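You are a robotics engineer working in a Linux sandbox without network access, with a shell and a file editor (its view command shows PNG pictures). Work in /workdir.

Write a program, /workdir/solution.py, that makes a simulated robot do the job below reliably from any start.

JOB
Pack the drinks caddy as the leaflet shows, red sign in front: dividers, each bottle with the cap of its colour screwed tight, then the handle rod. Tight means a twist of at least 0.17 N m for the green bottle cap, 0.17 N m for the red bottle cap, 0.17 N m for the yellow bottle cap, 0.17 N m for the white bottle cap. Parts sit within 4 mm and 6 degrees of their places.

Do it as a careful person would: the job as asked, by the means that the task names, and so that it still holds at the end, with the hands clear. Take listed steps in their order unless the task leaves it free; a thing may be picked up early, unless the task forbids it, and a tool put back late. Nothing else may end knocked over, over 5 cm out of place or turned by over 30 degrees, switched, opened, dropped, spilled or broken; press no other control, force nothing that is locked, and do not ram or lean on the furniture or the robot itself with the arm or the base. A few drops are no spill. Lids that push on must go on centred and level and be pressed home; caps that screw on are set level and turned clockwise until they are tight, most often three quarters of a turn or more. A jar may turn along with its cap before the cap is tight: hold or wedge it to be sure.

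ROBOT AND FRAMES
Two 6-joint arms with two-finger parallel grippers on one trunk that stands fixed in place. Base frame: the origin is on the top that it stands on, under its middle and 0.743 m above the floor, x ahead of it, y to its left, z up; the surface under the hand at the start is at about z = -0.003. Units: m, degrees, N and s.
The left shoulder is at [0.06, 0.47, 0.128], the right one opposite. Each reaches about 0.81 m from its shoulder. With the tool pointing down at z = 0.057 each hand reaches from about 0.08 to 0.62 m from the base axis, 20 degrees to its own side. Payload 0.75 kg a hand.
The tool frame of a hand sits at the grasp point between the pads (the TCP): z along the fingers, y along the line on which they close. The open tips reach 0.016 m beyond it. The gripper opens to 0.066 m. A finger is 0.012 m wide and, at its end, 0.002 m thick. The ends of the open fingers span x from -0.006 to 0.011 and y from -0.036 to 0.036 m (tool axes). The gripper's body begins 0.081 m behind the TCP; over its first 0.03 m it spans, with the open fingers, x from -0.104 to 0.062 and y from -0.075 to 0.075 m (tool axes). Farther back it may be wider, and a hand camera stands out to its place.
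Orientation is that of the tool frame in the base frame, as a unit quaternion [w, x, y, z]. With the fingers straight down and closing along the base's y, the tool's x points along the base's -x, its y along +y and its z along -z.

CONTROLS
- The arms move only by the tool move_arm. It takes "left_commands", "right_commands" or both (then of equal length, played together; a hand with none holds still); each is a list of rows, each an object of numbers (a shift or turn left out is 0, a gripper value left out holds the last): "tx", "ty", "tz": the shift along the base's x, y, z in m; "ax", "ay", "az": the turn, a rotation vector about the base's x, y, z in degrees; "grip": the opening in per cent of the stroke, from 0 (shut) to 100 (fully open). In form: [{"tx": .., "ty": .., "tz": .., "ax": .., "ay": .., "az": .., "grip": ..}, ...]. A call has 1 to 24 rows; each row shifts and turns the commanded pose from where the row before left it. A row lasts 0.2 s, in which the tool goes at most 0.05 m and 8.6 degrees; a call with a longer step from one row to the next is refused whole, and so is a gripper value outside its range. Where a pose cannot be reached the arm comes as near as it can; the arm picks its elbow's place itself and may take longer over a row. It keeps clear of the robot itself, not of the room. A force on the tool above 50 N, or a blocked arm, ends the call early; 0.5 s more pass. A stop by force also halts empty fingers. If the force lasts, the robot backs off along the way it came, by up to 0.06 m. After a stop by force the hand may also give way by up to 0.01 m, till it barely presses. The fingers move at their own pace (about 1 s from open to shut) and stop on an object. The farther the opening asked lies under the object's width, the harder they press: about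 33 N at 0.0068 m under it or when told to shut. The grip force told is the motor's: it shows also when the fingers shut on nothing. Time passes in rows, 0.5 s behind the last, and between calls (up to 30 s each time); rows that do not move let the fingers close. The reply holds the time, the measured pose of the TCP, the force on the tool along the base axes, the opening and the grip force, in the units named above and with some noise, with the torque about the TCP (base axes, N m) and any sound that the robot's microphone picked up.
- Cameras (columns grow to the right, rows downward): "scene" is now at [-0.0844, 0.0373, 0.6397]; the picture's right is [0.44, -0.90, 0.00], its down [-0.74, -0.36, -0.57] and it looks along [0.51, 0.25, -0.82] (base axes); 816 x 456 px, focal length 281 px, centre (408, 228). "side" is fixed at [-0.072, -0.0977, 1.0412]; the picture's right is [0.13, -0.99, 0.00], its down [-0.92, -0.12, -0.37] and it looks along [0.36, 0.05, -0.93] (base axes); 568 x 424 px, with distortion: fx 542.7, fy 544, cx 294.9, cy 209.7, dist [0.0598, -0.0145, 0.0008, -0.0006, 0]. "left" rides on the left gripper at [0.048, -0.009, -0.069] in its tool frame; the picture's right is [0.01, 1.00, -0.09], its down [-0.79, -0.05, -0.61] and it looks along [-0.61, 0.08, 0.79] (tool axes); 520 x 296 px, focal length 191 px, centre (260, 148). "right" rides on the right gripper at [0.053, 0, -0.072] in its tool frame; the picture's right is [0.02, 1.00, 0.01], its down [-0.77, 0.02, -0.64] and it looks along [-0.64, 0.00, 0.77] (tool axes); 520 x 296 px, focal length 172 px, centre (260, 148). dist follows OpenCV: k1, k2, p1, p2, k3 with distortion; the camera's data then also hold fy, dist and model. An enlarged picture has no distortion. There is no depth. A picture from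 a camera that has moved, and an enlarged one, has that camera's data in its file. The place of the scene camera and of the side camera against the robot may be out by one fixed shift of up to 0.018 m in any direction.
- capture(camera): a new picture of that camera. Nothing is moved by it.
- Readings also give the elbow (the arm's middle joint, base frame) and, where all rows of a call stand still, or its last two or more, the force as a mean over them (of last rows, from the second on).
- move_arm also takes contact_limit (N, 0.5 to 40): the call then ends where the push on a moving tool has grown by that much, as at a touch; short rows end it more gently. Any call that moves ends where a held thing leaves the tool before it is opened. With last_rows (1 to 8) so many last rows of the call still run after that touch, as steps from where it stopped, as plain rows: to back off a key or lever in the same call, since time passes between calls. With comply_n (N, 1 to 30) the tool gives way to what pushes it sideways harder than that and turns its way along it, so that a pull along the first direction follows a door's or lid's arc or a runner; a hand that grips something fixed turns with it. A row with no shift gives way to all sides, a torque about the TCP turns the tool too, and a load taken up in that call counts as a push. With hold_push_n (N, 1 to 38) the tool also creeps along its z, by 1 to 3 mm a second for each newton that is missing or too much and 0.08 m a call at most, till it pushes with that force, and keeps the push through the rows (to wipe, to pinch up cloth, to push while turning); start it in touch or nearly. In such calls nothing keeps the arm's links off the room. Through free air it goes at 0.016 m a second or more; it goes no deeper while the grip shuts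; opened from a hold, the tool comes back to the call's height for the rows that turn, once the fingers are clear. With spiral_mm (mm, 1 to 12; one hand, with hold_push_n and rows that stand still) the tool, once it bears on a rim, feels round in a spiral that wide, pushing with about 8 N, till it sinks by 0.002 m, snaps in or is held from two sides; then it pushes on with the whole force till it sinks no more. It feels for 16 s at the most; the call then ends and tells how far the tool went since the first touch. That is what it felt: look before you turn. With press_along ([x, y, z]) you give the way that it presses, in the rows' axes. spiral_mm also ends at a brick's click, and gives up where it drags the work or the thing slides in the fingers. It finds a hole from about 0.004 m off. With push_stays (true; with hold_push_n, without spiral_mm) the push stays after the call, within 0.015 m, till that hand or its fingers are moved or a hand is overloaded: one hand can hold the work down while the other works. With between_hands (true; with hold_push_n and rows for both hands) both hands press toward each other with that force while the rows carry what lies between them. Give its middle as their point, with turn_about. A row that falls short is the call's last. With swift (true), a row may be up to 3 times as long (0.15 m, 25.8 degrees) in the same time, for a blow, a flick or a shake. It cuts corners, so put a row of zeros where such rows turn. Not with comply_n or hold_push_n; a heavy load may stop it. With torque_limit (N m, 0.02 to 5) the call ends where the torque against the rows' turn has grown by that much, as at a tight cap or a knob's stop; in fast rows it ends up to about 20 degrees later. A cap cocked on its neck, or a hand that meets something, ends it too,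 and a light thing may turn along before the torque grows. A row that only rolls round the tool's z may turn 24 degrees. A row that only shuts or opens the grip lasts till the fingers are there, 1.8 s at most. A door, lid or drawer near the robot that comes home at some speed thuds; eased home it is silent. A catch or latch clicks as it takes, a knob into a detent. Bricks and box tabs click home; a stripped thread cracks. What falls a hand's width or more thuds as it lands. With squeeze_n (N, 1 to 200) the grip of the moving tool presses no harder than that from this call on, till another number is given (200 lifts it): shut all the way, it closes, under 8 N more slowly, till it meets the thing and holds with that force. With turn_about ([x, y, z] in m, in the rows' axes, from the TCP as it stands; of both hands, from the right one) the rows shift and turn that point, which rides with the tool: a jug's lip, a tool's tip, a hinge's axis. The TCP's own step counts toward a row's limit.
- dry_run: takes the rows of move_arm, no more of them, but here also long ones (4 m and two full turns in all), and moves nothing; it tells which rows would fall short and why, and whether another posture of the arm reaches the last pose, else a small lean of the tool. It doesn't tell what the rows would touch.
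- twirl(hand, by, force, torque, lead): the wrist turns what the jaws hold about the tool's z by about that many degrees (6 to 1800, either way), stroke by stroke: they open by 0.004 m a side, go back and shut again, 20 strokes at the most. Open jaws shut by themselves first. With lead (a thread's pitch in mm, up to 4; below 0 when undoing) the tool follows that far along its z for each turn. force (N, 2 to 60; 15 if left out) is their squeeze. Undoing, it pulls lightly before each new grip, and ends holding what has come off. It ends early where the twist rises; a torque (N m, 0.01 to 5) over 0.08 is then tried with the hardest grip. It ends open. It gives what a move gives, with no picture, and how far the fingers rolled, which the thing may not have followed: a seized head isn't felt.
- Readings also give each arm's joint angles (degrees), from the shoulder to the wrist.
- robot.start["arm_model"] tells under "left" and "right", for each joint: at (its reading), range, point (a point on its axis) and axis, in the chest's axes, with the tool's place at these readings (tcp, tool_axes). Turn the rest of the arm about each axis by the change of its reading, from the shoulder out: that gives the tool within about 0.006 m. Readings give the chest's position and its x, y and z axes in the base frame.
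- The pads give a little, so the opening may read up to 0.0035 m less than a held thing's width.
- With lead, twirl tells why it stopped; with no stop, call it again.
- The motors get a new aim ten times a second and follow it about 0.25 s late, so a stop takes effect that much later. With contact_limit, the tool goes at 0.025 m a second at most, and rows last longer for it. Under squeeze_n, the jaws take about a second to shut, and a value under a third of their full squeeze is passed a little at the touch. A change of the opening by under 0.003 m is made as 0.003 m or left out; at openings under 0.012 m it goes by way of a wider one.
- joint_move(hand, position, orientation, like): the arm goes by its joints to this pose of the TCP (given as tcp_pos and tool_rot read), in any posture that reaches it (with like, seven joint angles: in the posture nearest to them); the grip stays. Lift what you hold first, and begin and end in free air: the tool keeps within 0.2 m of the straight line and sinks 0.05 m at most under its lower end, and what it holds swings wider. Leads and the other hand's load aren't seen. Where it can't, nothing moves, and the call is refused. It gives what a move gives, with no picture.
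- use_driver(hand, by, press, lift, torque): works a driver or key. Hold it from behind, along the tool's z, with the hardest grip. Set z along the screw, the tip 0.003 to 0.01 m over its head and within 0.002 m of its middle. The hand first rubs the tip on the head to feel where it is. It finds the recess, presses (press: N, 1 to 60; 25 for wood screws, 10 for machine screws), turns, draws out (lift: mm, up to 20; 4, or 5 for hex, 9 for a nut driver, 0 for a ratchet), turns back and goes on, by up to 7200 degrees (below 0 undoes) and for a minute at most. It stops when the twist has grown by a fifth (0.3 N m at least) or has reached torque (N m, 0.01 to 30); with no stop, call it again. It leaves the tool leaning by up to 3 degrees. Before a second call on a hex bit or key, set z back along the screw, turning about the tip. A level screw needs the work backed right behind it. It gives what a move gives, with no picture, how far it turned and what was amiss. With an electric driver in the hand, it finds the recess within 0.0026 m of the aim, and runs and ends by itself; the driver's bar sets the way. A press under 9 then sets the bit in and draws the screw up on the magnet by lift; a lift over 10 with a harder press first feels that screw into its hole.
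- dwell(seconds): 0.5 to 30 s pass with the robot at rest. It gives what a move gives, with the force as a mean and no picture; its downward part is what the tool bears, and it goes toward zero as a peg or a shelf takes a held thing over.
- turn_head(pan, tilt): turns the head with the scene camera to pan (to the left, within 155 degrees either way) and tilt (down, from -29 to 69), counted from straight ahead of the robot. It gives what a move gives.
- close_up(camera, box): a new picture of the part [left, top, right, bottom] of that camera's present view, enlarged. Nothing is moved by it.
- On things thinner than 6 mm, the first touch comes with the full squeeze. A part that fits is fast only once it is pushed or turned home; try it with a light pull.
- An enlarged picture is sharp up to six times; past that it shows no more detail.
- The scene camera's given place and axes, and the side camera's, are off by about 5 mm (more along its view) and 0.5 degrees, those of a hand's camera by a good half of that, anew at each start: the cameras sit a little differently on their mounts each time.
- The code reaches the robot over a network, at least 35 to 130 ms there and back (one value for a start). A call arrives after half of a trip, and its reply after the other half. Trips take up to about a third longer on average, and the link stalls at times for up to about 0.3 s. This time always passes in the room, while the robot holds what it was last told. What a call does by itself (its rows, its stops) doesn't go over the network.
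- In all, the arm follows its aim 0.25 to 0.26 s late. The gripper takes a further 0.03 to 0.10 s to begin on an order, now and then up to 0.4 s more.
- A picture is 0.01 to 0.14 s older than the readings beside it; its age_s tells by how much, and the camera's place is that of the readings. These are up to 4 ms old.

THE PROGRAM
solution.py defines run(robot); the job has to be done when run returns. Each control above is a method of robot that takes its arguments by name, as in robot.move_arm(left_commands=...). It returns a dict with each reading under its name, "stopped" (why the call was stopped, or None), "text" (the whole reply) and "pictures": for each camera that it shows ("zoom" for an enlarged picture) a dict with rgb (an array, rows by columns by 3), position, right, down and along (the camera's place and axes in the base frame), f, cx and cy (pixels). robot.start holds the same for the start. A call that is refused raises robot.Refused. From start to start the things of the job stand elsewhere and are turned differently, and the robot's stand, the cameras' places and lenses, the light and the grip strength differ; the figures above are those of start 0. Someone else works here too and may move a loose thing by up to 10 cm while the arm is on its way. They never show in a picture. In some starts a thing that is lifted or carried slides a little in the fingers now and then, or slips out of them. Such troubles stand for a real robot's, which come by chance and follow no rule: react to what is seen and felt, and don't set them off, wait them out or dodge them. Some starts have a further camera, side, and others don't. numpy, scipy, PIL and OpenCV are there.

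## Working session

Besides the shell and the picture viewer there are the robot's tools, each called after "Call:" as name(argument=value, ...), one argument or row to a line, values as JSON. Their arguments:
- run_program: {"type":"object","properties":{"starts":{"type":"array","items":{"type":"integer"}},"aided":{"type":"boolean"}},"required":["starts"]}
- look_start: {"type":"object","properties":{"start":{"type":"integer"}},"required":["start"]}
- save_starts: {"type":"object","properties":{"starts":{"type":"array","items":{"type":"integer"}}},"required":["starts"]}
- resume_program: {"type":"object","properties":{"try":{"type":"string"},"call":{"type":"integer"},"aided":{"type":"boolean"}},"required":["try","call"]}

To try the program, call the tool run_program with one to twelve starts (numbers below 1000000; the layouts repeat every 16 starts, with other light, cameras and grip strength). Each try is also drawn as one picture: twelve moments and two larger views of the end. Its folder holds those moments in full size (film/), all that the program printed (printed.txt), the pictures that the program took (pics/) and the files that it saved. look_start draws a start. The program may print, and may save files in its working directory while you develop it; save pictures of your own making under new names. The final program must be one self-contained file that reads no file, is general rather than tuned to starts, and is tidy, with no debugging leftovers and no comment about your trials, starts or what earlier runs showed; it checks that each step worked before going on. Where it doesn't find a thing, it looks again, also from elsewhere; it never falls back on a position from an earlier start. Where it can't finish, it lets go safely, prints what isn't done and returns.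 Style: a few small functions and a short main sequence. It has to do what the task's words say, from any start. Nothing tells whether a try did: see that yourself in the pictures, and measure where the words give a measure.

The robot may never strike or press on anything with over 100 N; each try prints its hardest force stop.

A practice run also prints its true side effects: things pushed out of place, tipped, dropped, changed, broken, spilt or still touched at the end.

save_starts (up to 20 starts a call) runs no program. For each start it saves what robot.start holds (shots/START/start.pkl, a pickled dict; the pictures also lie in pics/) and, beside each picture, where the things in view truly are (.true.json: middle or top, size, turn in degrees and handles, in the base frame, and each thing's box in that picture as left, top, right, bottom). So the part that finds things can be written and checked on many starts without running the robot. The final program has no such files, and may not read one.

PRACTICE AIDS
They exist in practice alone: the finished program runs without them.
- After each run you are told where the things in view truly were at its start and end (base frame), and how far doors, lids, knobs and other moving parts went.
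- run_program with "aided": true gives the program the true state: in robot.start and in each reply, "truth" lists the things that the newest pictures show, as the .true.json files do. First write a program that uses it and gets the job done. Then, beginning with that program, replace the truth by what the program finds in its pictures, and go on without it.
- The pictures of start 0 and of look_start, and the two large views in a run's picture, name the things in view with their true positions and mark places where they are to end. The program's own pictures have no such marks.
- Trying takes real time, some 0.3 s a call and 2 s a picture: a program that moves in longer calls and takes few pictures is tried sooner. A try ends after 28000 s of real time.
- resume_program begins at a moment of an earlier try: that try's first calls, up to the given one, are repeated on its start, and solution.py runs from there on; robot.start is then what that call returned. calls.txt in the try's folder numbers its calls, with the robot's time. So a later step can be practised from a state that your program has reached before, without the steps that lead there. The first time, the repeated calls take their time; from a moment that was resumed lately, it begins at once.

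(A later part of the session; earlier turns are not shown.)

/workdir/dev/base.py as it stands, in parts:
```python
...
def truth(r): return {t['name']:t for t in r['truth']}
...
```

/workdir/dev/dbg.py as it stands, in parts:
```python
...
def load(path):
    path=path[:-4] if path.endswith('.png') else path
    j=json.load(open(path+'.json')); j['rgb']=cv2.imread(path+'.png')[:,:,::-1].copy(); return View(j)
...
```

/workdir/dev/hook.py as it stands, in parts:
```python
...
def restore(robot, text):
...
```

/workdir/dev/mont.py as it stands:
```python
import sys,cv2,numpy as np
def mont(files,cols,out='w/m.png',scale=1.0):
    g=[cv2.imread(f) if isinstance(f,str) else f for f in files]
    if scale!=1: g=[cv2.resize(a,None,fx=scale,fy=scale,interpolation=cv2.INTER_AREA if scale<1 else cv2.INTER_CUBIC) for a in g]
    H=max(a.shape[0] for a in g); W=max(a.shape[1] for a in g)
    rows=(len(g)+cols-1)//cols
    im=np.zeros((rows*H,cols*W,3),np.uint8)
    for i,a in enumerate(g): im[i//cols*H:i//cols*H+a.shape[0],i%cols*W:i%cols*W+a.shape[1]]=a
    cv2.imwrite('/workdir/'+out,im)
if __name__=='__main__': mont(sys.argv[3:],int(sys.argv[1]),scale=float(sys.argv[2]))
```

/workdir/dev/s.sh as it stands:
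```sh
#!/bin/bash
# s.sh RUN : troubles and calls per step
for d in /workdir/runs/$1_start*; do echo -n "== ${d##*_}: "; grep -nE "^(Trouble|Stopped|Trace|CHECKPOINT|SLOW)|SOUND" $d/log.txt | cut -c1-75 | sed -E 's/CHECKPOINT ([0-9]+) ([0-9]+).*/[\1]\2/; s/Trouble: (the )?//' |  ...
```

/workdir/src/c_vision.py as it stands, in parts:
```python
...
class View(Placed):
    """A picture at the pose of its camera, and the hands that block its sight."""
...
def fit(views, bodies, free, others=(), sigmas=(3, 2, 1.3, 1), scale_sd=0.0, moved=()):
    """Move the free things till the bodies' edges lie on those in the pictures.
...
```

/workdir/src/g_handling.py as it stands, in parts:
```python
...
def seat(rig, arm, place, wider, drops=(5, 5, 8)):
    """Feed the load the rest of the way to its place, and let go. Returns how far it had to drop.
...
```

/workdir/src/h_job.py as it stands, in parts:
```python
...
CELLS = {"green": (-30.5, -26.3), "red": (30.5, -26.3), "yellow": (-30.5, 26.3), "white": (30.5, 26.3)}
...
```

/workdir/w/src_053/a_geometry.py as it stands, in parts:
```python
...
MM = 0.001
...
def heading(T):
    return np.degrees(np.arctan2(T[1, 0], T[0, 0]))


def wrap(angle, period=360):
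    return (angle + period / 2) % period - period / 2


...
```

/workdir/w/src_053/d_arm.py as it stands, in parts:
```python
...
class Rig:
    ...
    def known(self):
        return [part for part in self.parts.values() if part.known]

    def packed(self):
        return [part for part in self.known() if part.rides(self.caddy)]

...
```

Call:
run_program(
  starts=[96,97,98,99,100,101,102,103,104,105,106,107],
)

```text
start 96: the program ran to its end; ended at 1946 s after 1847 calls; force stops 0; side effects: none; picture: runs/054_start96/film.png
truly, at the start (base frame, m): drinks caddy middle [0.231, -0.067, 0.096], turned -118.0 degrees; long pale divider middle [0.345, 0.263, 0.04], turned -127.0 degrees; short dark divider middle [0.341, 0.192, 0.04], turned 177.0 degrees; cane juice bottle middle [0.503, -0.119, 0.065], turned 55.0 degrees; rose drink bottle middle [0.494, -0.048, 0.065], turned -9.0 degrees; turmeric drink bottle middle [0.416, -0.023, 0.065], turned -97.0 degrees; coconut milk bottle middle [0.413, -0.117, 0.065], turned 61.0 degrees; handle rod middle [0.349, 0.334, 0.025], turned 177.0 degrees; green bottle cap middle [0.314, 0.108, 0.016], turned 149.0 degrees; red bottle cap middle [0.423, 0.136, 0.016], turned 68.0 degrees; yellow bottle cap middle [0.364, 0.12, 0.016], turned -163.0 degrees; white bottle cap middle [0.254, 0.117, 0.016], turned 6.0 degrees; divider board middle [0.343, 0.228, 0.01], turned -3.0 degrees; bottle tray middle [0.454, -0.08, 0.004], turned -99.0 degrees; packed snack box middle [0.689, 0.19, 0.228], turned -88.0 degrees; packed snack box middle [0.699, 0.188, 0.171], turned -90.0 degrees
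truly, at the end (base frame, m): drinks caddy middle [0.185, -0.038, 0.096], turned -89.0 degrees; long pale divider middle [0.186, -0.038, 0.037], turned -89.0 degrees; short dark divider middle [0.186, -0.038, 0.037], turned 1.0 degrees; cane juice bottle middle [0.157, -0.006, 0.067], turned 91.0 degrees; rose drink bottle middle [0.159, -0.07, 0.067], turned -88.0 degrees; turmeric drink bottle middle [0.212, -0.007, 0.067], turned -92.0 degrees; coconut milk bottle middle [0.212, -0.07, 0.067], turned -92.0 degrees; handle rod middle [0.186, -0.04, 0.177], turned 91.0 degrees; green bottle cap middle [0.157, -0.006, 0.124], turned -12.0 degrees; red bottle cap middle [0.159, -0.07, 0.124], turned -61.0 degrees; yellow bottle cap middle [0.212, -0.007, 0.124], turned -160.0 degrees; white bottle cap middle [0.212, -0.07, 0.124], turned 50.0 degrees; divider board middle [0.343, 0.229, 0.01], turned -3.0 degrees; red checked towel middle [0.082, -0.682, 0.019], its own corners [[0.181, -0.636, 0.007], [0.108, -0.709, -0.002], [-0.016, -0.765, -0.002], [0.119, -0.631, 0.016]], 20% lying open

start 97: the program ran to its end; ended at 2094 s after 1952 calls; force stops 0; side effects: none; picture: runs/054_start97/film.png
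truly, at the start (base frame, m): drinks caddy middle [0.206, -0.065, 0.099], turned -76.0 degrees; long pale divider middle [0.256, 0.25, 0.041], turned -47.0 degrees; short dark divider middle [0.27, 0.174, 0.041], turned -177.0 degrees; cane juice bottle middle [0.45, -0.132, 0.066], turned -124.0 degrees; rose drink bottle middle [0.432, -0.021, 0.066], turned 8.0 degrees; turmeric drink bottle middle [0.366, -0.117, 0.066], turned 117.0 degrees; coconut milk bottle middle [0.364, -0.041, 0.066], turned -84.0 degrees; handle rod middle [0.263, 0.323, 0.025], turned -177.0 degrees; green bottle cap middle [0.308, 0.108, 0.015], turned 113.0 degrees; red bottle cap middle [0.252, 0.109, 0.015], turned -36.0 degrees; yellow bottle cap middle [0.192, 0.106, 0.015], turned 157.0 degrees; white bottle cap middle [0.374, 0.1, 0.015], turned -162.0 degrees; divider board middle [0.268, 0.211, 0.009], turned 3.0 degrees; bottle tray middle [0.406, -0.09, 0.002], turned -82.0 degrees; packed snack box middle [0.616, 0.212, 0.23], turned -96.0 degrees; packed snack box middle [0.627, 0.208, 0.17], turned -98.0 degrees
truly, at the end (base frame, m): drinks caddy middle [0.176, -0.042, 0.099], turned -88.0 degrees; long pale divider middle [0.175, -0.041, 0.038], turned -88.0 degrees; short dark divider middle [0.176, -0.041, 0.038], turned -178.0 degrees; cane juice bottle middle [0.148, -0.01, 0.069], turned -89.0 degrees; rose drink bottle middle [0.151, -0.076, 0.069], turned -90.0 degrees; turmeric drink bottle middle [0.203, -0.008, 0.069], turned 89.0 degrees; coconut milk bottle middle [0.208, -0.076, 0.069], turned 89.0 degrees; handle rod middle [0.176, -0.042, 0.184], turned -88.0 degrees; green bottle cap middle [0.148, -0.01, 0.129], turned 21.0 degrees; red bottle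 cap middle [0.151, -0.076, 0.129], turned -25.0 degrees; yellow bottle cap middle [0.203, -0.008, 0.129], turned -72.0 degrees; white bottle cap middle [0.208, -0.076, 0.129], turned -138.0 degrees; divider board middle [0.268, 0.211, 0.009], turned 3.0 degrees

start 98: the program ran to its end; ended at 2011 s after 1888 calls; force stops 0; side effects: none; picture: runs/054_start98/film.png
truly, at the start (base frame, m): drinks caddy middle [0.189, -0.062, 0.089], turned -85.0 degrees; long pale divider middle [0.262, 0.282, 0.034], turned 177.0 degrees; short dark divider middle [0.264, 0.192, 0.034], turned 74.0 degrees; cane juice bottle middle [0.369, -0.019, 0.058], turned -98.0 degrees; rose drink bottle middle [0.411, -0.107, 0.058], turned -123.0 degrees; turmeric drink bottle middle [0.43, -0.035, 0.058], turned 15.0 degrees; coconut milk bottle middle [0.351, -0.1, 0.058], turned -97.0 degrees; handle rod middle [0.268, 0.336, 0.018], turned 175.0 degrees; green bottle cap middle [0.336, 0.138, 0.01], turned 173.0 degrees; red bottle cap middle [0.164, 0.118, 0.01], turned -10.0 degrees; yellow bottle cap middle [0.221, 0.127, 0.01], turned 142.0 degrees; white bottle cap middle [0.275, 0.122, 0.01], turned -66.0 degrees; bottle tray middle [0.396, -0.064, -0.003], turned -97.0 degrees; divider board middle [0.258, 0.23, 0.004], turned -5.0 degrees; leaflet middle [0.624, -0.197, 0.12], turned -88.0 degrees; packed snack box middle [0.594, 0.236, 0.213], turned -81.0 degrees
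truly, at the end (base frame, m): drinks caddy middle [0.19, -0.037, 0.089], turned -89.0 degrees; long pale divider middle [0.19, -0.037, 0.031], turned 91.0 degrees; short dark divider middle [0.19, -0.038, 0.031], turned -179.0 degrees; cane juice bottle middle [0.164, -0.006, 0.06], turned -87.0 degrees; rose drink bottle middle [0.165, -0.068, 0.06], turned 93.0 degrees; turmeric drink bottle middle [0.216, -0.005, 0.06], turned 90.0 degrees; coconut milk bottle middle [0.218, -0.068, 0.06], turned 89.0 degrees; handle rod middle [0.191, -0.037, 0.17], turned 91.0 degrees; green bottle cap middle [0.164, -0.006, 0.117], turned 107.0 degrees; red bottle cap middle [0.165, -0.068, 0.117], turned -2.0 degrees; yellow bottle cap middle [0.216, -0.005, 0.117], turned -133.0 degrees; white bottle cap middle [0.218, -0.068, 0.118], turned 153.0 degrees; divider board middle [0.258, 0.231, 0.004], turned -5.0 degrees

start 99: the program ran to its end; ended at 1972 s after 1903 calls; force stops 0; side effects: none; picture: runs/054_start99/film.png
truly, at the start (base frame, m): drinks caddy middle [0.187, -0.064, 0.101], turned -112.0 degrees; long pale divider middle [0.318, 0.244, 0.043], turned -146.0 degrees; short dark divider middle [0.311, 0.169, 0.043], turned 75.0 degrees; cane juice bottle middle [0.458, -0.074, 0.068], turned -7.0 degrees; rose drink bottle middle [0.342, -0.13, 0.068], turned 112.0 degrees; turmeric drink bottle middle [0.363, -0.047, 0.068], turned -143.0 degrees; coconut milk bottle middle [0.428, -0.15, 0.068], turned 130.0 degrees; handle rod middle [0.31, 0.316, 0.027], turned 175.0 degrees; green bottle cap middle [0.391, 0.135, 0.017], turned -135.0 degrees; red bottle cap middle [0.207, 0.113, 0.017], turned 113.0 degrees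; yellow bottle cap middle [0.267, 0.074, 0.017], turned 172.0 degrees; white bottle cap middle [0.321, 0.09, 0.017], turned 0.0 degrees; divider board middle [0.301, 0.204, 0.011], turned -5.0 degrees; packed snack box middle [0.643, 0.174, 0.22], turned -92.0 degrees; bottle tray middle [0.403, -0.091, 0.004], turned -99.0 degrees; packed snack box middle [0.654, 0.171, 0.168], turned -95.0 degrees
truly, at the end (base frame, m): drinks caddy middle [0.188, -0.034, 0.101], turned -86.0 degrees; long pale divider middle [0.188, -0.034, 0.04], turned 94.0 degrees; short dark divider middle [0.188, -0.033, 0.04], turned 4.0 degrees; cane juice bottle middle [0.16, -0.003, 0.071], turned 93.0 degrees; rose drink bottle middle [0.163, -0.069, 0.071], turned -86.0 degrees; turmeric drink bottle middle [0.214, 0.001, 0.071], turned -89.0 degrees; coconut milk bottle middle [0.219, -0.064, 0.071], turned -87.0 degrees; handle rod middle [0.188, -0.035, 0.187], turned 94.0 degrees; green bottle cap middle [0.16, -0.003, 0.131], turned 101.0 degrees; red bottle cap middle [0.163, -0.069, 0.131], turned -117.0 degrees; yellow bottle cap middle [0.214, 0.001, 0.131], turned -29.0 degrees; white bottle cap middle [0.219, -0.064, 0.131], turned -31.0 degrees; divider board middle [0.301, 0.206, 0.011], turned -5.0 degrees

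start 100: the program ran to its end; ended at 1943 s after 1907 calls; force stops 0; side effects: none; picture: runs/054_start100/film.png
truly, at the start (base frame, m): drinks caddy middle [0.233, -0.001, 0.087], turned -91.0 degrees; long pale divider middle [0.252, 0.296, 0.036], turned -174.0 degrees; short dark divider middle [0.258, 0.23, 0.036], turned 99.0 degrees; cane juice bottle middle [0.393, -0.082, 0.058], turned 5.0 degrees; rose drink bottle middle [0.454, -0.054, 0.058], turned 38.0 degrees; turmeric drink bottle middle [0.484, 0.011, 0.058], turned -94.0 degrees; coconut milk bottle middle [0.389, 0.022, 0.058], turned -129.0 degrees; handle rod middle [0.221, 0.353, 0.019], turned -6.0 degrees; green bottle cap middle [0.201, 0.137, 0.013], turned -11.0 degrees; red bottle cap middle [0.33, 0.201, 0.013], turned -7.0 degrees; yellow bottle cap middle [0.29, 0.168, 0.013], turned -68.0 degrees; white bottle cap middle [0.248, 0.151, 0.013], turned 42.0 degrees; divider board middle [0.255, 0.263, 0.008], turned 6.0 degrees; bottle tray middle [0.425, -0.018, 0.002], turned -85.0 degrees; packed snack box middle [0.616, 0.276, 0.228], turned -68.0 degrees; packed snack box middle [0.627, 0.278, 0.17], turned -71.0 degrees
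truly, at the end (base frame, m): drinks caddy middle [0.184, -0.036, 0.087], turned -91.0 degrees; long pale divider middle [0.184, -0.036, 0.033], turned 89.0 degrees; short dark divider middle [0.184, -0.036, 0.033], turned -1.0 degrees; cane juice bottle middle [0.161, -0.007, 0.06], turned 91.0 degrees; rose drink bottle middle [0.161, -0.065, 0.06], turned -90.0 degrees; turmeric drink bottle middle [0.209, -0.007, 0.06], turned -92.0 degrees; coconut milk bottle middle [0.209, -0.067, 0.06], turned -93.0 degrees; handle rod middle [0.184, -0.036, 0.161], turned -91.0 degrees; green bottle cap middle [0.161, -0.007, 0.113], turned -8.0 degrees; red bottle cap middle [0.161, -0.065, 0.113], turned 12.0 degrees; yellow bottle cap middle [0.209, -0.007, 0.113], turned 32.0 degrees; white bottle cap middle [0.209, -0.067, 0.113], turned 59.0 degrees; divider board middle [0.254, 0.266, 0.008], turned 6.0 degrees

start 101: the program ran to its end; ended at 2011 s after 1977 calls; force stops 0; side effects: none; picture: runs/054_start101/film.png
truly, at the start (base frame, m): drinks caddy middle [0.208, -0.042, 0.082], turned -23.0 degrees; long pale divider middle [0.24, 0.285, 0.032], turned -172.0 degrees; short dark divider middle [0.255, 0.202, 0.032], turned 141.0 degrees; cane juice bottle middle [0.362, 0.011, 0.054], turned -91.0 degrees; rose drink bottle middle [0.373, -0.065, 0.054], turned -62.0 degrees; turmeric drink bottle middle [0.438, -0.001, 0.054], turned -149.0 degrees; coconut milk bottle middle [0.455, -0.089, 0.054], turned -1.0 degrees; handle rod middle [0.257, 0.332, 0.018], turned 179.0 degrees; green bottle cap middle [0.226, 0.156, 0.01], turned 124.0 degrees; red bottle cap middle [0.322, 0.122, 0.01], turned 93.0 degrees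; yellow bottle cap middle [0.173, 0.135, 0.01], turned -76.0 degrees; white bottle cap middle [0.277, 0.117, 0.01], turned 100.0 degrees; bottle tray middle [0.403, -0.032, -0.001], turned -91.0 degrees; divider board middle [0.256, 0.235, 0.004], turned -1.0 degrees; packed snack box middle [0.591, 0.257, 0.219], turned -85.0 degrees; packed snack box middle [0.601, 0.255, 0.165], turned -88.0 degrees
truly, at the end (base frame, m): drinks caddy middle [0.183, -0.041, 0.082], turned -88.0 degrees; long pale divider middle [0.182, -0.04, 0.029], turned 92.0 degrees; short dark divider middle [0.182, -0.04, 0.029], turned 2.0 degrees; cane juice bottle middle [0.158, -0.013, 0.056], turned -88.0 degrees; rose drink bottle middle [0.16, -0.07, 0.056], turned 91.0 degrees; turmeric drink bottle middle [0.205, -0.012, 0.056], turned -91.0 degrees; coconut milk bottle middle [0.209, -0.068, 0.056], turned -88.0 degrees; handle rod middle [0.183, -0.04, 0.156], turned -88.0 degrees; green bottle cap middle [0.158, -0.013, 0.108], turned 8.0 degrees; red bottle cap middle [0.16, -0.07, 0.108], turned 66.0 degrees; yellow bottle cap middle [0.205, -0.012, 0.108], turned 72.0 degrees; white bottle cap middle [0.209, -0.068, 0.108], turned -107.0 degrees; divider board middle [0.255, 0.235, 0.004], turned -1.0 degrees

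start 102: the program ran to its end; ended at 2043 s after 1934 calls; force stops 0; side effects: none; picture: runs/054_start102/film.png
truly, at the start (base frame, m): drinks caddy middle [0.229, -0.027, 0.093], turned 142.0 degrees; long pale divider middle [0.324, 0.283, 0.038], turned 40.0 degrees; short dark divider middle [0.31, 0.208, 0.038], turned 179.0 degrees; cane juice bottle middle [0.417, -0.087, 0.062], turned 93.0 degrees; rose drink bottle middle [0.487, 0.006, 0.062], turned -83.0 degrees; turmeric drink bottle middle [0.429, -0.008, 0.062], turned 89.0 degrees; coconut milk bottle middle [0.484, -0.078, 0.062], turned -154.0 degrees; handle rod middle [0.311, 0.351, 0.022], turned 179.0 degrees; green bottle cap middle [0.216, 0.149, 0.013], turned -88.0 degrees; red bottle cap middle [0.27, 0.148, 0.013], turned 130.0 degrees; yellow bottle cap middle [0.394, 0.112, 0.013], turned 39.0 degrees; white bottle cap middle [0.341, 0.147, 0.013], turned -55.0 degrees; divider board middle [0.31, 0.244, 0.007], turned -1.0 degrees; bottle tray middle [0.455, -0.045, 0.001], turned -87.0 degrees; packed snack box middle [0.639, 0.24, 0.218], turned -87.0 degrees; packed snack box middle [0.649, 0.238, 0.166], turned -90.0 degrees
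truly, at the end (base frame, m): drinks caddy middle [0.187, -0.04, 0.093], turned -89.0 degrees; long pale divider middle [0.186, -0.039, 0.035], turned 91.0 degrees; short dark divider middle [0.187, -0.039, 0.035], turned -179.0 degrees; cane juice bottle middle [0.16, -0.008, 0.064], turned 92.0 degrees; rose drink bottle middle [0.161, -0.071, 0.064], turned 92.0 degrees; turmeric drink bottle middle [0.214, -0.009, 0.064], turned 88.0 degrees; coconut milk bottle middle [0.214, -0.07, 0.064], turned 89.0 degrees; handle rod middle [0.187, -0.04, 0.174], turned 91.0 degrees; green bottle cap middle [0.16, -0.008, 0.122], turned 19.0 degrees; red bottle cap middle [0.161, -0.071, 0.122], turned -107.0 degrees; yellow bottle cap middle [0.214, -0.009, 0.122], turned 123.0 degrees; white bottle cap middle [0.214, -0.07, 0.122], turned -132.0 degrees; divider board middle [0.31, 0.245, 0.007], turned -1.0 degrees

start 103: the program ran to its end; ended at 1899 s after 1843 calls; force stops 0; side effects: none; picture: runs/054_start103/film.png
truly, at the start (base frame, m): drinks caddy middle [0.163, -0.04, 0.092], turned -57.0 degrees; long pale divider middle [0.249, 0.29, 0.04], turned -180.0 degrees; short dark divider middle [0.25, 0.224, 0.04], turned -180.0 degrees; cane juice bottle middle [0.417, -0.046, 0.064], turned -55.0 degrees; rose drink bottle middle [0.394, -0.103, 0.064], turned -8.0 degrees; turmeric drink bottle middle [0.332, -0.007, 0.064], turned -74.0 degrees; coconut milk bottle middle [0.317, -0.087, 0.064], turned 61.0 degrees; handle rod middle [0.249, 0.357, 0.026], turned -180.0 degrees; green bottle cap middle [0.348, 0.153, 0.018], turned 126.0 degrees; red bottle cap middle [0.297, 0.149, 0.018], turned -78.0 degrees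; yellow bottle cap middle [0.146, 0.153, 0.018], turned -176.0 degrees; white bottle cap middle [0.221, 0.17, 0.018], turned -70.0 degrees; packed snack box middle [0.57, 0.265, 0.229], turned -76.0 degrees; packed snack box middle [0.581, 0.265, 0.173], turned -79.0 degrees; divider board middle [0.25, 0.257, 0.012], turned 0.0 degrees; bottle tray middle [0.366, -0.061, 0.007], turned -96.0 degrees
truly, at the end (base frame, m): drinks caddy middle [0.196, -0.031, 0.092], turned -87.0 degrees; long pale divider middle [0.196, -0.03, 0.037], turned 93.0 degrees; short dark divider middle [0.196, -0.031, 0.037], turned -177.0 degrees; cane juice bottle middle [0.172, -0.003, 0.065], turned -88.0 degrees; rose drink bottle middle [0.175, -0.06, 0.065], turned -85.0 degrees; turmeric drink bottle middle [0.219, -0.002, 0.065], turned -87.0 degrees; coconut milk bottle middle [0.223, -0.058, 0.065], turned -89.0 degrees; handle rod middle [0.196, -0.03, 0.167], turned -87.0 degrees; green bottle cap middle [0.172, -0.003, 0.119], turned 87.0 degrees; red bottle cap middle [0.175, -0.06, 0.119], turned -76.0 degrees; yellow bottle cap middle [0.219, -0.002, 0.119], turned 114.0 degrees; white bottle cap middle [0.223, -0.058, 0.119], turned -39.0 degrees; divider board middle [0.249, 0.259, 0.012], turned 0.0 degrees; bottle tray middle [0.366, -0.061, 0.007], turned -96.0 degrees

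start 104: the program ran to its end; ended at 1820 s after 1819 calls; force stops 0; side effects: none; picture: runs/054_start104/film.png
truly, at the start (base frame, m): drinks caddy middle [0.196, -0.048, 0.092], turned -76.0 degrees; long pale divider middle [0.292, 0.277, 0.04], turned 0.0 degrees; short dark divider middle [0.293, 0.211, 0.04], turned -31.0 degrees; cane juice bottle middle [0.395, -0.1, 0.063], turned 86.0 degrees; rose drink bottle middle [0.489, -0.092, 0.063], turned 28.0 degrees; turmeric drink bottle middle [0.488, -0.018, 0.063], turned 91.0 degrees; coconut milk bottle middle [0.391, -0.035, 0.063], turned -94.0 degrees; handle rod middle [0.291, 0.344, 0.025], turned 1.0 degrees; green bottle cap middle [0.316, 0.152, 0.017], turned 86.0 degrees; red bottle cap middle [0.274, 0.127, 0.017], turned 117.0 degrees; yellow bottle cap middle [0.362, 0.155, 0.017], turned 17.0 degrees; white bottle cap middle [0.219, 0.154, 0.017], turned 134.0 degrees; divider board middle [0.292, 0.244, 0.011], turned 1.0 degrees; bottle tray middle [0.431, -0.062, 0.006], turned -88.0 degrees; packed snack box middle [0.65, 0.257, 0.224], turned -85.0 degrees; packed snack box middle [0.661, 0.256, 0.171], turned -88.0 degrees
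truly, at the end (base frame, m): drinks caddy middle [0.179, -0.037, 0.092], turned -90.0 degrees; long pale divider middle [0.179, -0.036, 0.037], turned -90.0 degrees; short dark divider middle [0.179, -0.037, 0.037], turned -179.0 degrees; cane juice bottle middle [0.155, -0.007, 0.064], turned 91.0 degrees; rose drink bottle middle [0.155, -0.067, 0.064], turned -88.0 degrees; turmeric drink bottle middle [0.203, -0.009, 0.064], turned -91.0 degrees; coconut milk bottle middle [0.205, -0.067, 0.064], turned 88.0 degrees; handle rod middle [0.179, -0.037, 0.167], turned -90.0 degrees; green bottle cap middle [0.155, -0.007, 0.118], turned 78.0 degrees; red bottle cap middle [0.155, -0.067, 0.118], turned 165.0 degrees; yellow bottle cap middle [0.203, -0.009, 0.118], turned 10.0 degrees; white bottle cap middle [0.205, -0.067, 0.118], turned 10.0 degrees; divider board middle [0.295, 0.242, 0.011], turned 1.0 degrees

start 105: the program ran to its end; ended at 2084 s after 1866 calls; force stops 0; side effects: none; picture: runs/054_start105/film.png
truly, at the start (base frame, m): drinks caddy middle [0.261, -0.075, 0.089], turned -69.0 degrees; long pale divider middle [0.268, 0.274, 0.034], turned -172.0 degrees; short dark divider middle [0.287, 0.207, 0.034], turned 57.0 degrees; cane juice bottle middle [0.402, -0.073, 0.058], turned 122.0 degrees; rose drink bottle middle [0.456, 0.002, 0.058], turned 123.0 degrees; turmeric drink bottle middle [0.475, -0.058, 0.058], turned 17.0 degrees; coconut milk bottle middle [0.373, 0.007, 0.058], turned -154.0 degrees; handle rod middle [0.258, 0.343, 0.019], turned -172.0 degrees; green bottle cap middle [0.363, 0.131, 0.01], turned 151.0 degrees; red bottle cap middle [0.216, 0.107, 0.01], turned -2.0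 degrees; yellow bottle cap middle [0.315, 0.129, 0.01], turned -70.0 degrees; white bottle cap middle [0.261, 0.132, 0.01], turned 160.0 degrees; bottle tray middle [0.419, -0.032, -0.002], turned -75.0 degrees; divider board middle [0.273, 0.239, 0.004], turned 8.0 degrees; packed snack box middle [0.614, 0.278, 0.216], turned -97.0 degrees; packed snack box middle [0.624, 0.274, 0.163], turned -99.0 degrees
truly, at the end (base frame, m): drinks caddy middle [0.188, -0.039, 0.089], turned -90.0 degrees; long pale divider middle [0.187, -0.039, 0.031], turned 90.0 degrees; short dark divider middle [0.187, -0.039, 0.031], turned 1.0 degrees; cane juice bottle middle [0.162, -0.009, 0.06], turned 90.0 degrees; rose drink bottle middle [0.164, -0.072, 0.06], turned 91.0 degrees; turmeric drink bottle middle [0.214, -0.009, 0.06], turned 88.0 degrees; coconut milk bottle middle [0.215, -0.07, 0.06], turned 89.0 degrees; handle rod middle [0.188, -0.038, 0.168], turned -90.0 degrees; green bottle cap middle [0.162, -0.009, 0.117], turned -160.0 degrees; red bottle cap middle [0.164, -0.072, 0.117], turned 109.0 degrees; yellow bottle cap middle [0.214, -0.009, 0.117], turned -162.0 degrees; white bottle cap middle [0.215, -0.07, 0.117], turned 90.0 degrees; divider board middle [0.272, 0.241, 0.004], turned 8.0 degrees

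start 106: the program ran to its end; ended at 1897 s after 1917 calls; force stops 0; side effects: none; picture: runs/054_start106/film.png
truly, at the start (base frame, m): drinks caddy middle [0.203, -0.025, 0.086], turned -71.0 degrees; long pale divider middle [0.282, 0.245, 0.035], turned 179.0 degrees; short dark divider middle [0.277, 0.198, 0.035], turned -142.0 degrees; cane juice bottle middle [0.447, -0.032, 0.058], turned -78.0 degrees; rose drink bottle middle [0.376, -0.027, 0.058], turned 79.0 degrees; turmeric drink bottle middle [0.465, -0.104, 0.058], turned -163.0 degrees; coconut milk bottle middle [0.379, -0.104, 0.058], turned 104.0 degrees; handle rod middle [0.264, 0.323, 0.021], turned 180.0 degrees; green bottle cap middle [0.192, 0.109, 0.013], turned -88.0 degrees; red bottle cap middle [0.348, 0.147, 0.013], turned 40.0 degrees; yellow bottle cap middle [0.296, 0.153, 0.013], turned -81.0 degrees; white bottle cap middle [0.257, 0.11, 0.013], turned -53.0 degrees; bottle tray middle [0.429, -0.074, 0.003], turned -85.0 degrees; divider board middle [0.264, 0.226, 0.007], turned 0.0 degrees; leaflet middle [0.64, -0.171, 0.132], turned -86.0 degrees; packed snack box middle [0.618, 0.268, 0.22], turned -86.0 degrees
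truly, at the end (base frame, m): drinks caddy middle [0.182, -0.043, 0.086], turned -91.0 degrees; long pale divider middle [0.181, -0.043, 0.032], turned -91.0 degrees; short dark divider middle [0.182, -0.043, 0.032], turned -1.0 degrees; cane juice bottle middle [0.16, -0.013, 0.059], turned -92.0 degrees; rose drink bottle middle [0.157, -0.07, 0.059], turned -91.0 degrees; turmeric drink bottle middle [0.207, -0.015, 0.059], turned -92.0 degrees; coconut milk bottle middle [0.205, -0.071, 0.059], turned -92.0 degrees; handle rod middle [0.181, -0.043, 0.16], turned -91.0 degrees; green bottle cap middle [0.16, -0.013, 0.112], turned -93.0 degrees; red bottle cap middle [0.157, -0.07, 0.112], turned -5.0 degrees; yellow bottle cap middle [0.207, -0.015, 0.112], turned 5.0 degrees; white bottle cap middle [0.205, -0.071, 0.112], turned 64.0 degrees; divider board middle [0.263, 0.229, 0.007], turned -1.0 degrees

start 107: the program ran to its end; ended at 2076 s after 2038 calls; force stops 0; side effects: none; picture: runs/054_start107/film.png
truly, at the start (base frame, m): drinks caddy middle [0.199, -0.02, 0.095], turned -109.0 degrees; long pale divider middle [0.298, 0.272, 0.041], turned -169.0 degrees; short dark divider middle [0.297, 0.227, 0.041], turned 158.0 degrees; cane juice bottle middle [0.366, 0.001, 0.065], turned -3.0 degrees; rose drink bottle middle [0.37, -0.081, 0.065], turned -175.0 degrees; turmeric drink bottle middle [0.455, -0.053, 0.065], turned -11.0 degrees; coconut milk bottle middle [0.458, 0.03, 0.065], turned 133.0 degrees; handle rod middle [0.281, 0.364, 0.026], turned -173.0 degrees; green bottle cap middle [0.269, 0.177, 0.018], turned -125.0 degrees; red bottle cap middle [0.243, 0.131, 0.018], turned -35.0 degrees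; yellow bottle cap middle [0.342, 0.143, 0.018], turned -44.0 degrees; white bottle cap middle [0.369, 0.182, 0.018], turned 98.0 degrees; divider board middle [0.293, 0.261, 0.012], turned 7.0 degrees; bottle tray middle [0.425, -0.021, 0.006], turned -87.0 degrees; packed snack box middle [0.611, 0.271, 0.233], turned -82.0 degrees; packed snack box middle [0.623, 0.27, 0.174], turned -84.0 degrees
truly, at the end (base frame, m): drinks caddy middle [0.176, -0.04, 0.095], turned -89.0 degrees; long pale divider middle [0.176, -0.039, 0.038], turned 91.0 degrees; short dark divider middle [0.176, -0.04, 0.038], turned 1.0 degrees; cane juice bottle middle [0.15, -0.01, 0.067], turned -89.0 degrees; rose drink bottle middle [0.152, -0.07, 0.067], turned 93.0 degrees; turmeric drink bottle middle [0.201, -0.008, 0.067], turned 90.0 degrees; coconut milk bottle middle [0.202, -0.071, 0.067], turned 88.0 degrees; handle rod middle [0.176, -0.041, 0.174], turned -89.0 degrees; green bottle cap middle [0.149, -0.01, 0.123], turned 62.0 degrees; red bottle cap middle [0.152, -0.07, 0.123], turned -147.0 degrees; yellow bottle cap middle [0.201, -0.008, 0.123], turned -123.0 degrees; white bottle cap middle [0.202, -0.071, 0.123], turned 70.0 degrees; divider board middle [0.293, 0.262, 0.012], turned 7.0 degrees; red checked towel middle [0.115, -0.68, 0.022], its own corners [[0.207, -0.622, 0.009], [0.144, -0.703, 0.0], [0.027, -0.773, 0.0], [0.145, -0.625, 0.019]], 20% lying open
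```

```bash
cd /workdir; cat > dev/score.py <<'E'
import sys,numpy as np
# start: caddy x y z yaw | g x y yaw | r | y | w | rod x y z
for l in sys.stdin:
    v=list(map(float,l.split()))
    if not v: continue
    s=(v[19]-v[3])/81.2; a=np.radians(v[4]+90); R=np.array([[np.cos(a),np.sin(a)],[-np.sin(a),np.cos(a)]])
    c=np.array(v[1:3]); out=[]
    for k,(ex,ey) in enumerate(((-1,1),(-1,-1),(1,1),(1,-1))):
        b=v[5+3*k:8+3*k]; d=R@(b[:2]-c)-np.array([26.3*ex,30.5*ey])*s
        out.append(f'({d[0]*ex:4.1f},{d[1]*ey:4.1f}){np.hypot(*d):4.1f} {(b[2]-v[4]+90)%180-90:2.0f}')
    print(int(v[0]),f'{s:.2f}',' | '.join(out),'| rod',round(float(np.linalg.norm(v[17:19]-c)),1))
E
python3 dev/score.py <<'E'
96 185 -38 96 -89 157 -6 91 159 -70 -88 212 -7 -92 212 -70 -92 186 -40 177
97 176 -42 99 -88 148 -10 -89 151 -76 -90 203 -8 89 208 -76 89 176 -42 184
98 190 -37 89 -89 164 -6 -87 165 -68 93 216 -5 90 218 -68 89 191 -37 170
99 188 -34 101 -86 160 -3 93 163 -69 -86 214 1 -89 219 -64 -87 188 -35 187
100 184 -36 87 -91 161 -7 91 161 -65 -90 209 -7 -92 209 -67 -93 184 -36 161
101 183 -41 82 -88 158 -13 -88 160 -70 91 205 -12 -91 209 -68 -88 183 -40 156
102 187 -40 93 -89 160 -8 92 161 -71 92 214 -9 88 214 -70 89 187 -40 174
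103 196 -31 92 -87 172 -3 -88 175 -60 -85 219 -2 -87 223 -58 -89 196 -30 167
104 179 -37 92 -90 155 -7 91 155 -67 -88 203 -9 -91 205 -67 88 179 -37 167
105 188 -39 89 -90 162 -9 90 164 -72 91 214 -9 88 215 -70 89 188 -38 168
106 182 -43 86 -91 160 -13 -92 157 -70 -91 207 -15 -92 205 -71 -92 181 -43 160
107 176 -40 95 -89 150 -10 -89 152 -70 93 201 -8 90 202 -71 88 176 -41 174
E
dev/s.sh 054 | sed -E 's/[0-9]+:\[[0-9]+\][0-9]+ //g'; grep -H RODCHECK runs/054*/log.txt | cut -c10-; sed -n '/CHECKPOINT 15/,$p' runs/054_start97/log.txt | grep -E "DONE|Trouble|caddy \[|white" | cut -c1-170
```

```text
96 1.00 ( 1.2, 2.1) 2.4  0 | ( 0.3, 1.1) 1.2  1 | ( 1.3, 0.1) 1.3 -3 | ( 0.2, 2.0) 2.1 -3 | rod 2.2
97 1.05 (-0.7, 1.0) 1.2 -1 | (-1.4, 1.2) 1.8 -2 | ( 0.6, 1.1) 1.3 -3 | ( 3.3, 3.2) 4.5 -3 | rod 0.0
98 1.00 (-0.8, 1.0) 1.3  2 | (-0.7, 0.1) 0.7  2 | ( 0.3, 1.1) 1.2 -1 | ( 1.2, 1.1) 1.6 -2 | rod 1.0
99 1.06 (-2.1, 0.6) 2.2 -1 | (-0.5, 0.9) 1.0  0 | ( 0.5, 0.8) 1.0 -3 | ( 1.0,-0.2) 1.0 -1 | rod 1.0
100 0.91 (-0.5, 0.8) 0.9  2 | (-1.5, 1.6) 2.2  1 | ( 0.5, 1.6) 1.7 -1 | ( 1.6, 2.8) 3.2 -2 | rod 0.0
101 0.91 ( 0.0, 1.1) 1.1  0 | ( 0.0, 0.4) 0.4 -1 | (-1.0, 0.4) 1.1 -3 | ( 1.1, 0.1) 1.1  0 | rod 1.0
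102 1.00 ( 0.2, 2.0) 2.1  1 | ( 0.3, 0.1) 0.3  1 | ( 1.3, 0.1) 1.3 -3 | ( 0.2, 0.0) 0.2 -2 | rod 0.0
103 0.92 (-1.8, 1.0) 2.1 -1 | (-1.8,-0.3) 1.8  2 | ( 0.2,-0.4) 0.5  0 | ( 1.3, 0.2) 1.3 -2 | rod 1.0
104 0.92 (-0.3, 1.8) 1.9  1 | (-0.3, 1.8) 1.9  2 | (-0.3,-0.2) 0.3 -1 | ( 1.7, 1.8) 2.5 -2 | rod 0.0
105 0.97 ( 0.4, 0.3) 0.5  0 | (-1.6, 3.3) 3.7  1 | ( 0.4, 0.3) 0.5 -2 | ( 1.4, 1.3) 1.9 -1 | rod 1.0
106 0.91 (-1.4, 1.8) 2.3 -1 | ( 0.6,-0.4) 0.7  0 | ( 0.5, 0.6) 0.8 -1 | (-0.5,-0.2) 0.5 -1 | rod 1.0
107 0.97 (-0.1, 0.8) 0.8  0 | (-1.1,-0.1) 1.1  2 | (-0.0, 1.9) 1.9 -1 | (-0.1, 1.8) 1.8 -3 | rod 1.0
== start100: 
== start101: 25:caddy does not face the front. 
== start102: 239:white cap is not as expected. 
== start103: 
== start104: 
== start105: 217:yellow cap is not as expected. 
== start106: 
== start107: 
== start96: 
== start97: 106:stopped in row 5 (right hand): the held thing left the tool; t 112:red bottle is not as expected. 118:red bottle is not as expected. 147:yellow bottle is not as expected. 481:rod is not centred. 497:rod is not centred. 
== start98: 
== start99: 454:rod is not as expected. 
start100/log.txt:RODCHECK hand 0.2 head -0.5
start101/log.txt:RODCHECK hand -0.9 head -0.3
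start102/log.txt:RODCHECK hand 1.1 head 0.5
start103/log.txt:RODCHECK hand -0.0 head -0.8
start104/log.txt:RODCHECK hand 0.2 head -0.0
start105/log.txt:RODCHECK hand -0.2 head -1.7
start106/log.txt:RODCHECK hand 0.5 head -0.4
start107/log.txt:RODCHECK hand 1.4 head 0.6
start96/log.txt:RODCHECK hand 1.9 head 1.6
start97/log.txt:RODCHECK hand 1.6 head 2.7
start97/log.txt:RODCHECK hand 2.7 head 2.7
start97/log.txt:RODCHECK hand -0.0 head 2.9
start97/log.txt:RODCHECK hand 2.9 head 2.8
start97/log.txt:RODCHECK hand -0.4 head 0.4
start98/log.txt:RODCHECK hand -0.1 head 0.6
start99/log.txt:RODCHECK hand -0.1 head 0.7
DONE est [-31.45 -27.36  74.22  -2.98] 10s
DONE est [ 31.27 -27.18  74.62  -2.6 ] 6s
DONE est [-32.52  26.96  75.26  -2.23] 5s
#1742 v235 look right white bottle 0.54  corr [-0.05  0.09 -0.01] [ 0.01 -0.    0.01] 6s
DONE est [31.42 29.39 74.47 -0.46] 6s
#1884 v280 caddy [182.11 -45.97 -10.64] -88.0 moved [-0.69 -2.11 -0.04] [ 0.06 -0.13  0.65] None
Trouble: the rod is not centred.
#1886 v282 caddy [182.19 -45.91 -10.43] -88.0 moved [0.01 0.04 0.01] [ 0.01 -0.    0.01] None
#1887 v283 caddy [182.2  -45.9  -10.42] -88.0 moved [0.01 0.01 0.01] [ 0.   -0.01  0.01] None
#1917 v293 caddy [181.95 -45.55 -10.41] -88.3 moved [ 0.05 -0.04  0.  ] [-0.  0.  0.] None
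Trouble: the rod is not centred.
#1919 v295 caddy [182.13 -45.9  -10.1 ] -88.0 moved [-0.01  0.04 -0.01] [ 0.02 -0.    0.02] None
#1920 v296 caddy [182.14 -45.9  -10.11] -88.0 moved [ 0.    0.01 -0.01] [ 0.01  0.   -0.  ] None
#1950 v306 caddy [181.75 -45.54 -10.2 ] -88.2 moved [-0.03  0.05 -0.01] [-0.    0.   -0.01] None
DONE est [  0.4    0.17 189.33   0.46] 308s
```

```bash
cd /workdir; python3 - <<'E'
import json,glob
f=glob.glob('shots/0/pics/*scene.true.json')[0]
d=json.load(open(f)); d=d if isinstance(d,list) else d['things']
for t in d[:5]: print(t)
E
cat > dev/t61.py <<'E'
exec(open('/workdir/dev/lib.py').read())
rows=[list(map(float,l.split())) for l in open('w/truth.txt') if l.strip()]
E=[]
for v in rows[int(sys.argv[1])::2]:
    s=int(v[0]); d=glob.glob(f'runs/0[5-9]?_start{s}')[0]
    f=max(glob.glob(d+'/pics/*_zoom.png'),key=lambda f:int(os.path.basename(f).split('_')[0]))
    pic={**json.load(open(f[:-4]+'.json')),'rgb':cv2.imread(f)[:,:,::-1]}
    rig=restore(None,open(d+'/cp_20.txt').read())
    view=View(pic,rig.head,[]); caddy=rig.caddy
    bs=[rig.parts[c+' bottle'] for c in CELLS]
    a=np.radians(v[4]); R=np.array([[np.cos(a),np.sin(a)],[-np.sin(a),np.cos(a)]])
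    true=np.array([[*R@(np.array(v[5+3*k:7+3*k])-v[1:3]),wrap(v[7+3*k]-v[4],180)] for k in range(4)])
    get=lambda:np.array([[*b.seat[:2,3]/MM,wrap(heading(b.seat),180)] for b in bs])
    hand=get()
    for _ in range(2): fit([view],rig.packed(),{caddy:[2,2,2,0.6,0.6,1],**{b:[2,2,0.1,0.05,0.05,3] for b in bs}},rig.known())
    head=get()
    print(s,'hand-true',' '.join(str(np.round(x,1)) for x in hand-true)); print(s,'head-true',' '.join(str(np.round(x,1)) for x in head-true))
E
cat > w/truth.txt <<'E'
96 185 -38 96 -89 157 -6 91 159 -70 -88 212 -7 -92 212 -70 -92 186 -40 177
97 176 -42 99 -88 148 -10 -89 151 -76 -90 203 -8 89 208 -76 89 176 -42 184
98 190 -37 89 -89 164 -6 -87 165 -68 93 216 -5 90 218 -68 89 191 -37 170
99 188 -34 101 -86 160 -3 93 163 -69 -86 214 1 -89 219 -64 -87 188 -35 187
100 184 -36 87 -91 161 -7 91 161 -65 -90 209 -7 -92 209 -67 -93 184 -36 161
101 183 -41 82 -88 158 -13 -88 160 -70 91 205 -12 -91 209 -68 -88 183 -40 156
102 187 -40 93 -89 160 -8 92 161 -71 92 214 -9 88 214 -70 89 187 -40 174
103 196 -31 92 -87 172 -3 -88 175 -60 -85 219 -2 -87 223 -58 -89 196 -30 167
104 179 -37 92 -90 155 -7 91 155 -67 -88 203 -9 -91 205 -67 88 179 -37 167
105 188 -39 89 -90 162 -9 90 164 -72 91 214 -9 88 215 -70 89 188 -38 168
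106 182 -43 86 -91 160 -13 -92 157 -70 -91 207 -15 -92 205 -71 -92 181 -43 160
107 176 -40 95 -89 150 -10 -89 152 -70 93 201 -8 90 202 -71 88 176 -41 174
E
export OMP_NUM_THREADS=1; python3 dev/t61.py 0 > w/o0 & python3 dev/t61.py 1 > w/o1; wait; cat w/o0 w/o1
```

```text
{'name': 'drinks caddy', 'centre': [0.231, -0.067, 0.096], 'size': [0.141, 0.117, 0.198], 'yaw': -118.0, 'tilt': 0, 'foot_top_z': [-0.003, 0.195], 'box': [463, 231, 570, 341]}
{'name': 'long pale divider', 'centre': [0.345, 0.263, 0.04], 'size': [0.121, 0.005, 0.067], 'yaw': -127.0, 'tilt': 0, 'foot_top_z': [0.007, 0.074], 'box': [387, 186, 409, 229]}
{'name': 'short dark divider', 'centre': [0.341, 0.192, 0.04], 'size': [0.101, 0.005, 0.067], 'yaw': 177.0, 'tilt': 0, 'foot_top_z': [0.007, 0.074], 'box': [411, 199, 431, 237]}
{'name': 'cane juice bottle', 'centre': [0.503, -0.119, 0.065], 'size': [0.051, 0.041, 0.126], 'yaw': 55.0, 'tilt': 0, 'foot_top_z': [0.002, 0.128], 'box': [536, 188, 574, 225]}
{'name': 'rose drink bottle', 'centre': [0.494, -0.048, 0.065], 'size': [0.051, 0.041, 0.126], 'yaw': -9.0, 'tilt': 0, 'foot_top_z': [0.002, 0.128], 'box': [519, 181, 544, 224]}
96 hand-true [ 0.4 -0.8 -0.4] [-0.4 -0.6 -1.7] [ 0.1 -0.9  0.9] [0.4 0.3 0.8]
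96 head-true [-0.2 -0.8  0. ] [-0.3 -1.   0.4] [-0.3 -0.7  0.4] [0.  0.3 0.5]
98 hand-true [ 0.6 -1.  -0.7] [-0.5 -1.  -2.6] [0.7 0.1 0. ] [-0.1 -1.1  0.5]
98 head-true [-0.3 -1.2 -0.8] [-0.4 -1.4 -0.2] [ 0.8  0.2 -0.6] [ 0.4 -0.8 -1.1]
100 hand-true [ 0.4 -1.6 -2.4] [-0.9 -1.2 -1.6] [0.2 0.5 1.2] [-0.2 -0.6 -0.4]
100 head-true [-0.6 -1.4  0. ] [-1.  -1.5 -0.2] [-0.7  0.1  2.6] [-0.6 -1.4 -1.9]
102 hand-true [ 0.7 -0.7 -0.9] [ 0.5 -0.7 -0.8] [ 0.4 -0.1  2.7] [ 0.7  0.8 -0.3]
102 head-true [ 0.1 -0.5  0.2] [ 0.8 -1.3 -0. ] [-0.1 -0.2  4.4] [ 0.4  0.4 -0.5]
104 hand-true [-0.1 -1.4 -1.5] [-0.7 -1.5 -2.4] [0.1 0.3 1.8] [-0.3 -0.9  1.1]
104 head-true [-0.5 -1.2  0.4] [-0.1 -1.7 -0.7] [-0.2  0.2  1.5] [-0.3 -0.6 -0.6]
106 hand-true [ 1.  -0.7  0.7] [ 0.5  0.8 -0.4] [0.4 1.2 0.9] [-0.2  0.3  1.8]
106 head-true [ 0.4 -0.6  0.7] [ 0.4  0.4 -0.1] [-0.1  1.   1.7] [-0.5  0.5 -0.6]
97 hand-true [ 1.5 -0.6 -2. ] [-1.6 -0.9 -0.6] [ 0.6 -1.4  0.8] [-3.8 -1.3  2.5]
97 head-true [ 0.5 -0.7 -0.4] [ 1.  -0.6 -0.1] [ 0.5 -1.4 -0.6] [-0.5 -0.4  0.1]
99 hand-true [ 0.9 -2.2  2.2] [-0.4 -1.3 -1.4] [-0.5 -1.4  2.9] [ 0.1 -1.1  1.5]
99 head-true [ 0.  -1.8 -0.2] [-0.5 -1.5  0.3] [-0.8 -0.9  0.5] [ 0.  -0.7 -0.7]
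101 hand-true [ 0.8 -0.1 -0.3] [ 0.3  0.1 -0.5] [1.1 0.8 2. ] [ 0.2 -0.2  0.9]
101 head-true [-0.1 -0.2 -0.1] [ 0.1 -0.5 -0.3] [0.7 0.8 2.6] [-0.1 -0.2 -0.3]
103 hand-true [ 0.7 -2.1 -0.7] [ 0.  -0.9 -0.9] [-0.1  0.   1.2] [ 0.7 -1.2  0.8]
103 head-true [ 0.  -2.2  0.4] [ 0.4 -1.2 -0.3] [-0.3  0.3 -0.6] [ 0.8 -1.1  1. ]
105 hand-true [-0.4 -0.5 -0.7] [-1.6 -1.  -4. ] [ 0.2 -0.1  1.7] [-1.2 -0.3  1.4]
105 head-true [-1.2 -0.6  0.3] [-1.3 -1.3 -0.8] [-0.5 -0.5  2.6] [-0.8 -0.2 -0.8]
107 hand-true [ 0.1 -0.6 -0.2] [-0.1 -0.9 -2.1] [ 0.5  0.9 -0.1] [-0.9  0.1  0.4]
107 head-true [-0.5 -0.8  1. ] [ 0.1 -1.1  0.1] [-0.1  0.6  1.3] [-0.8  0.2  0.2]
```

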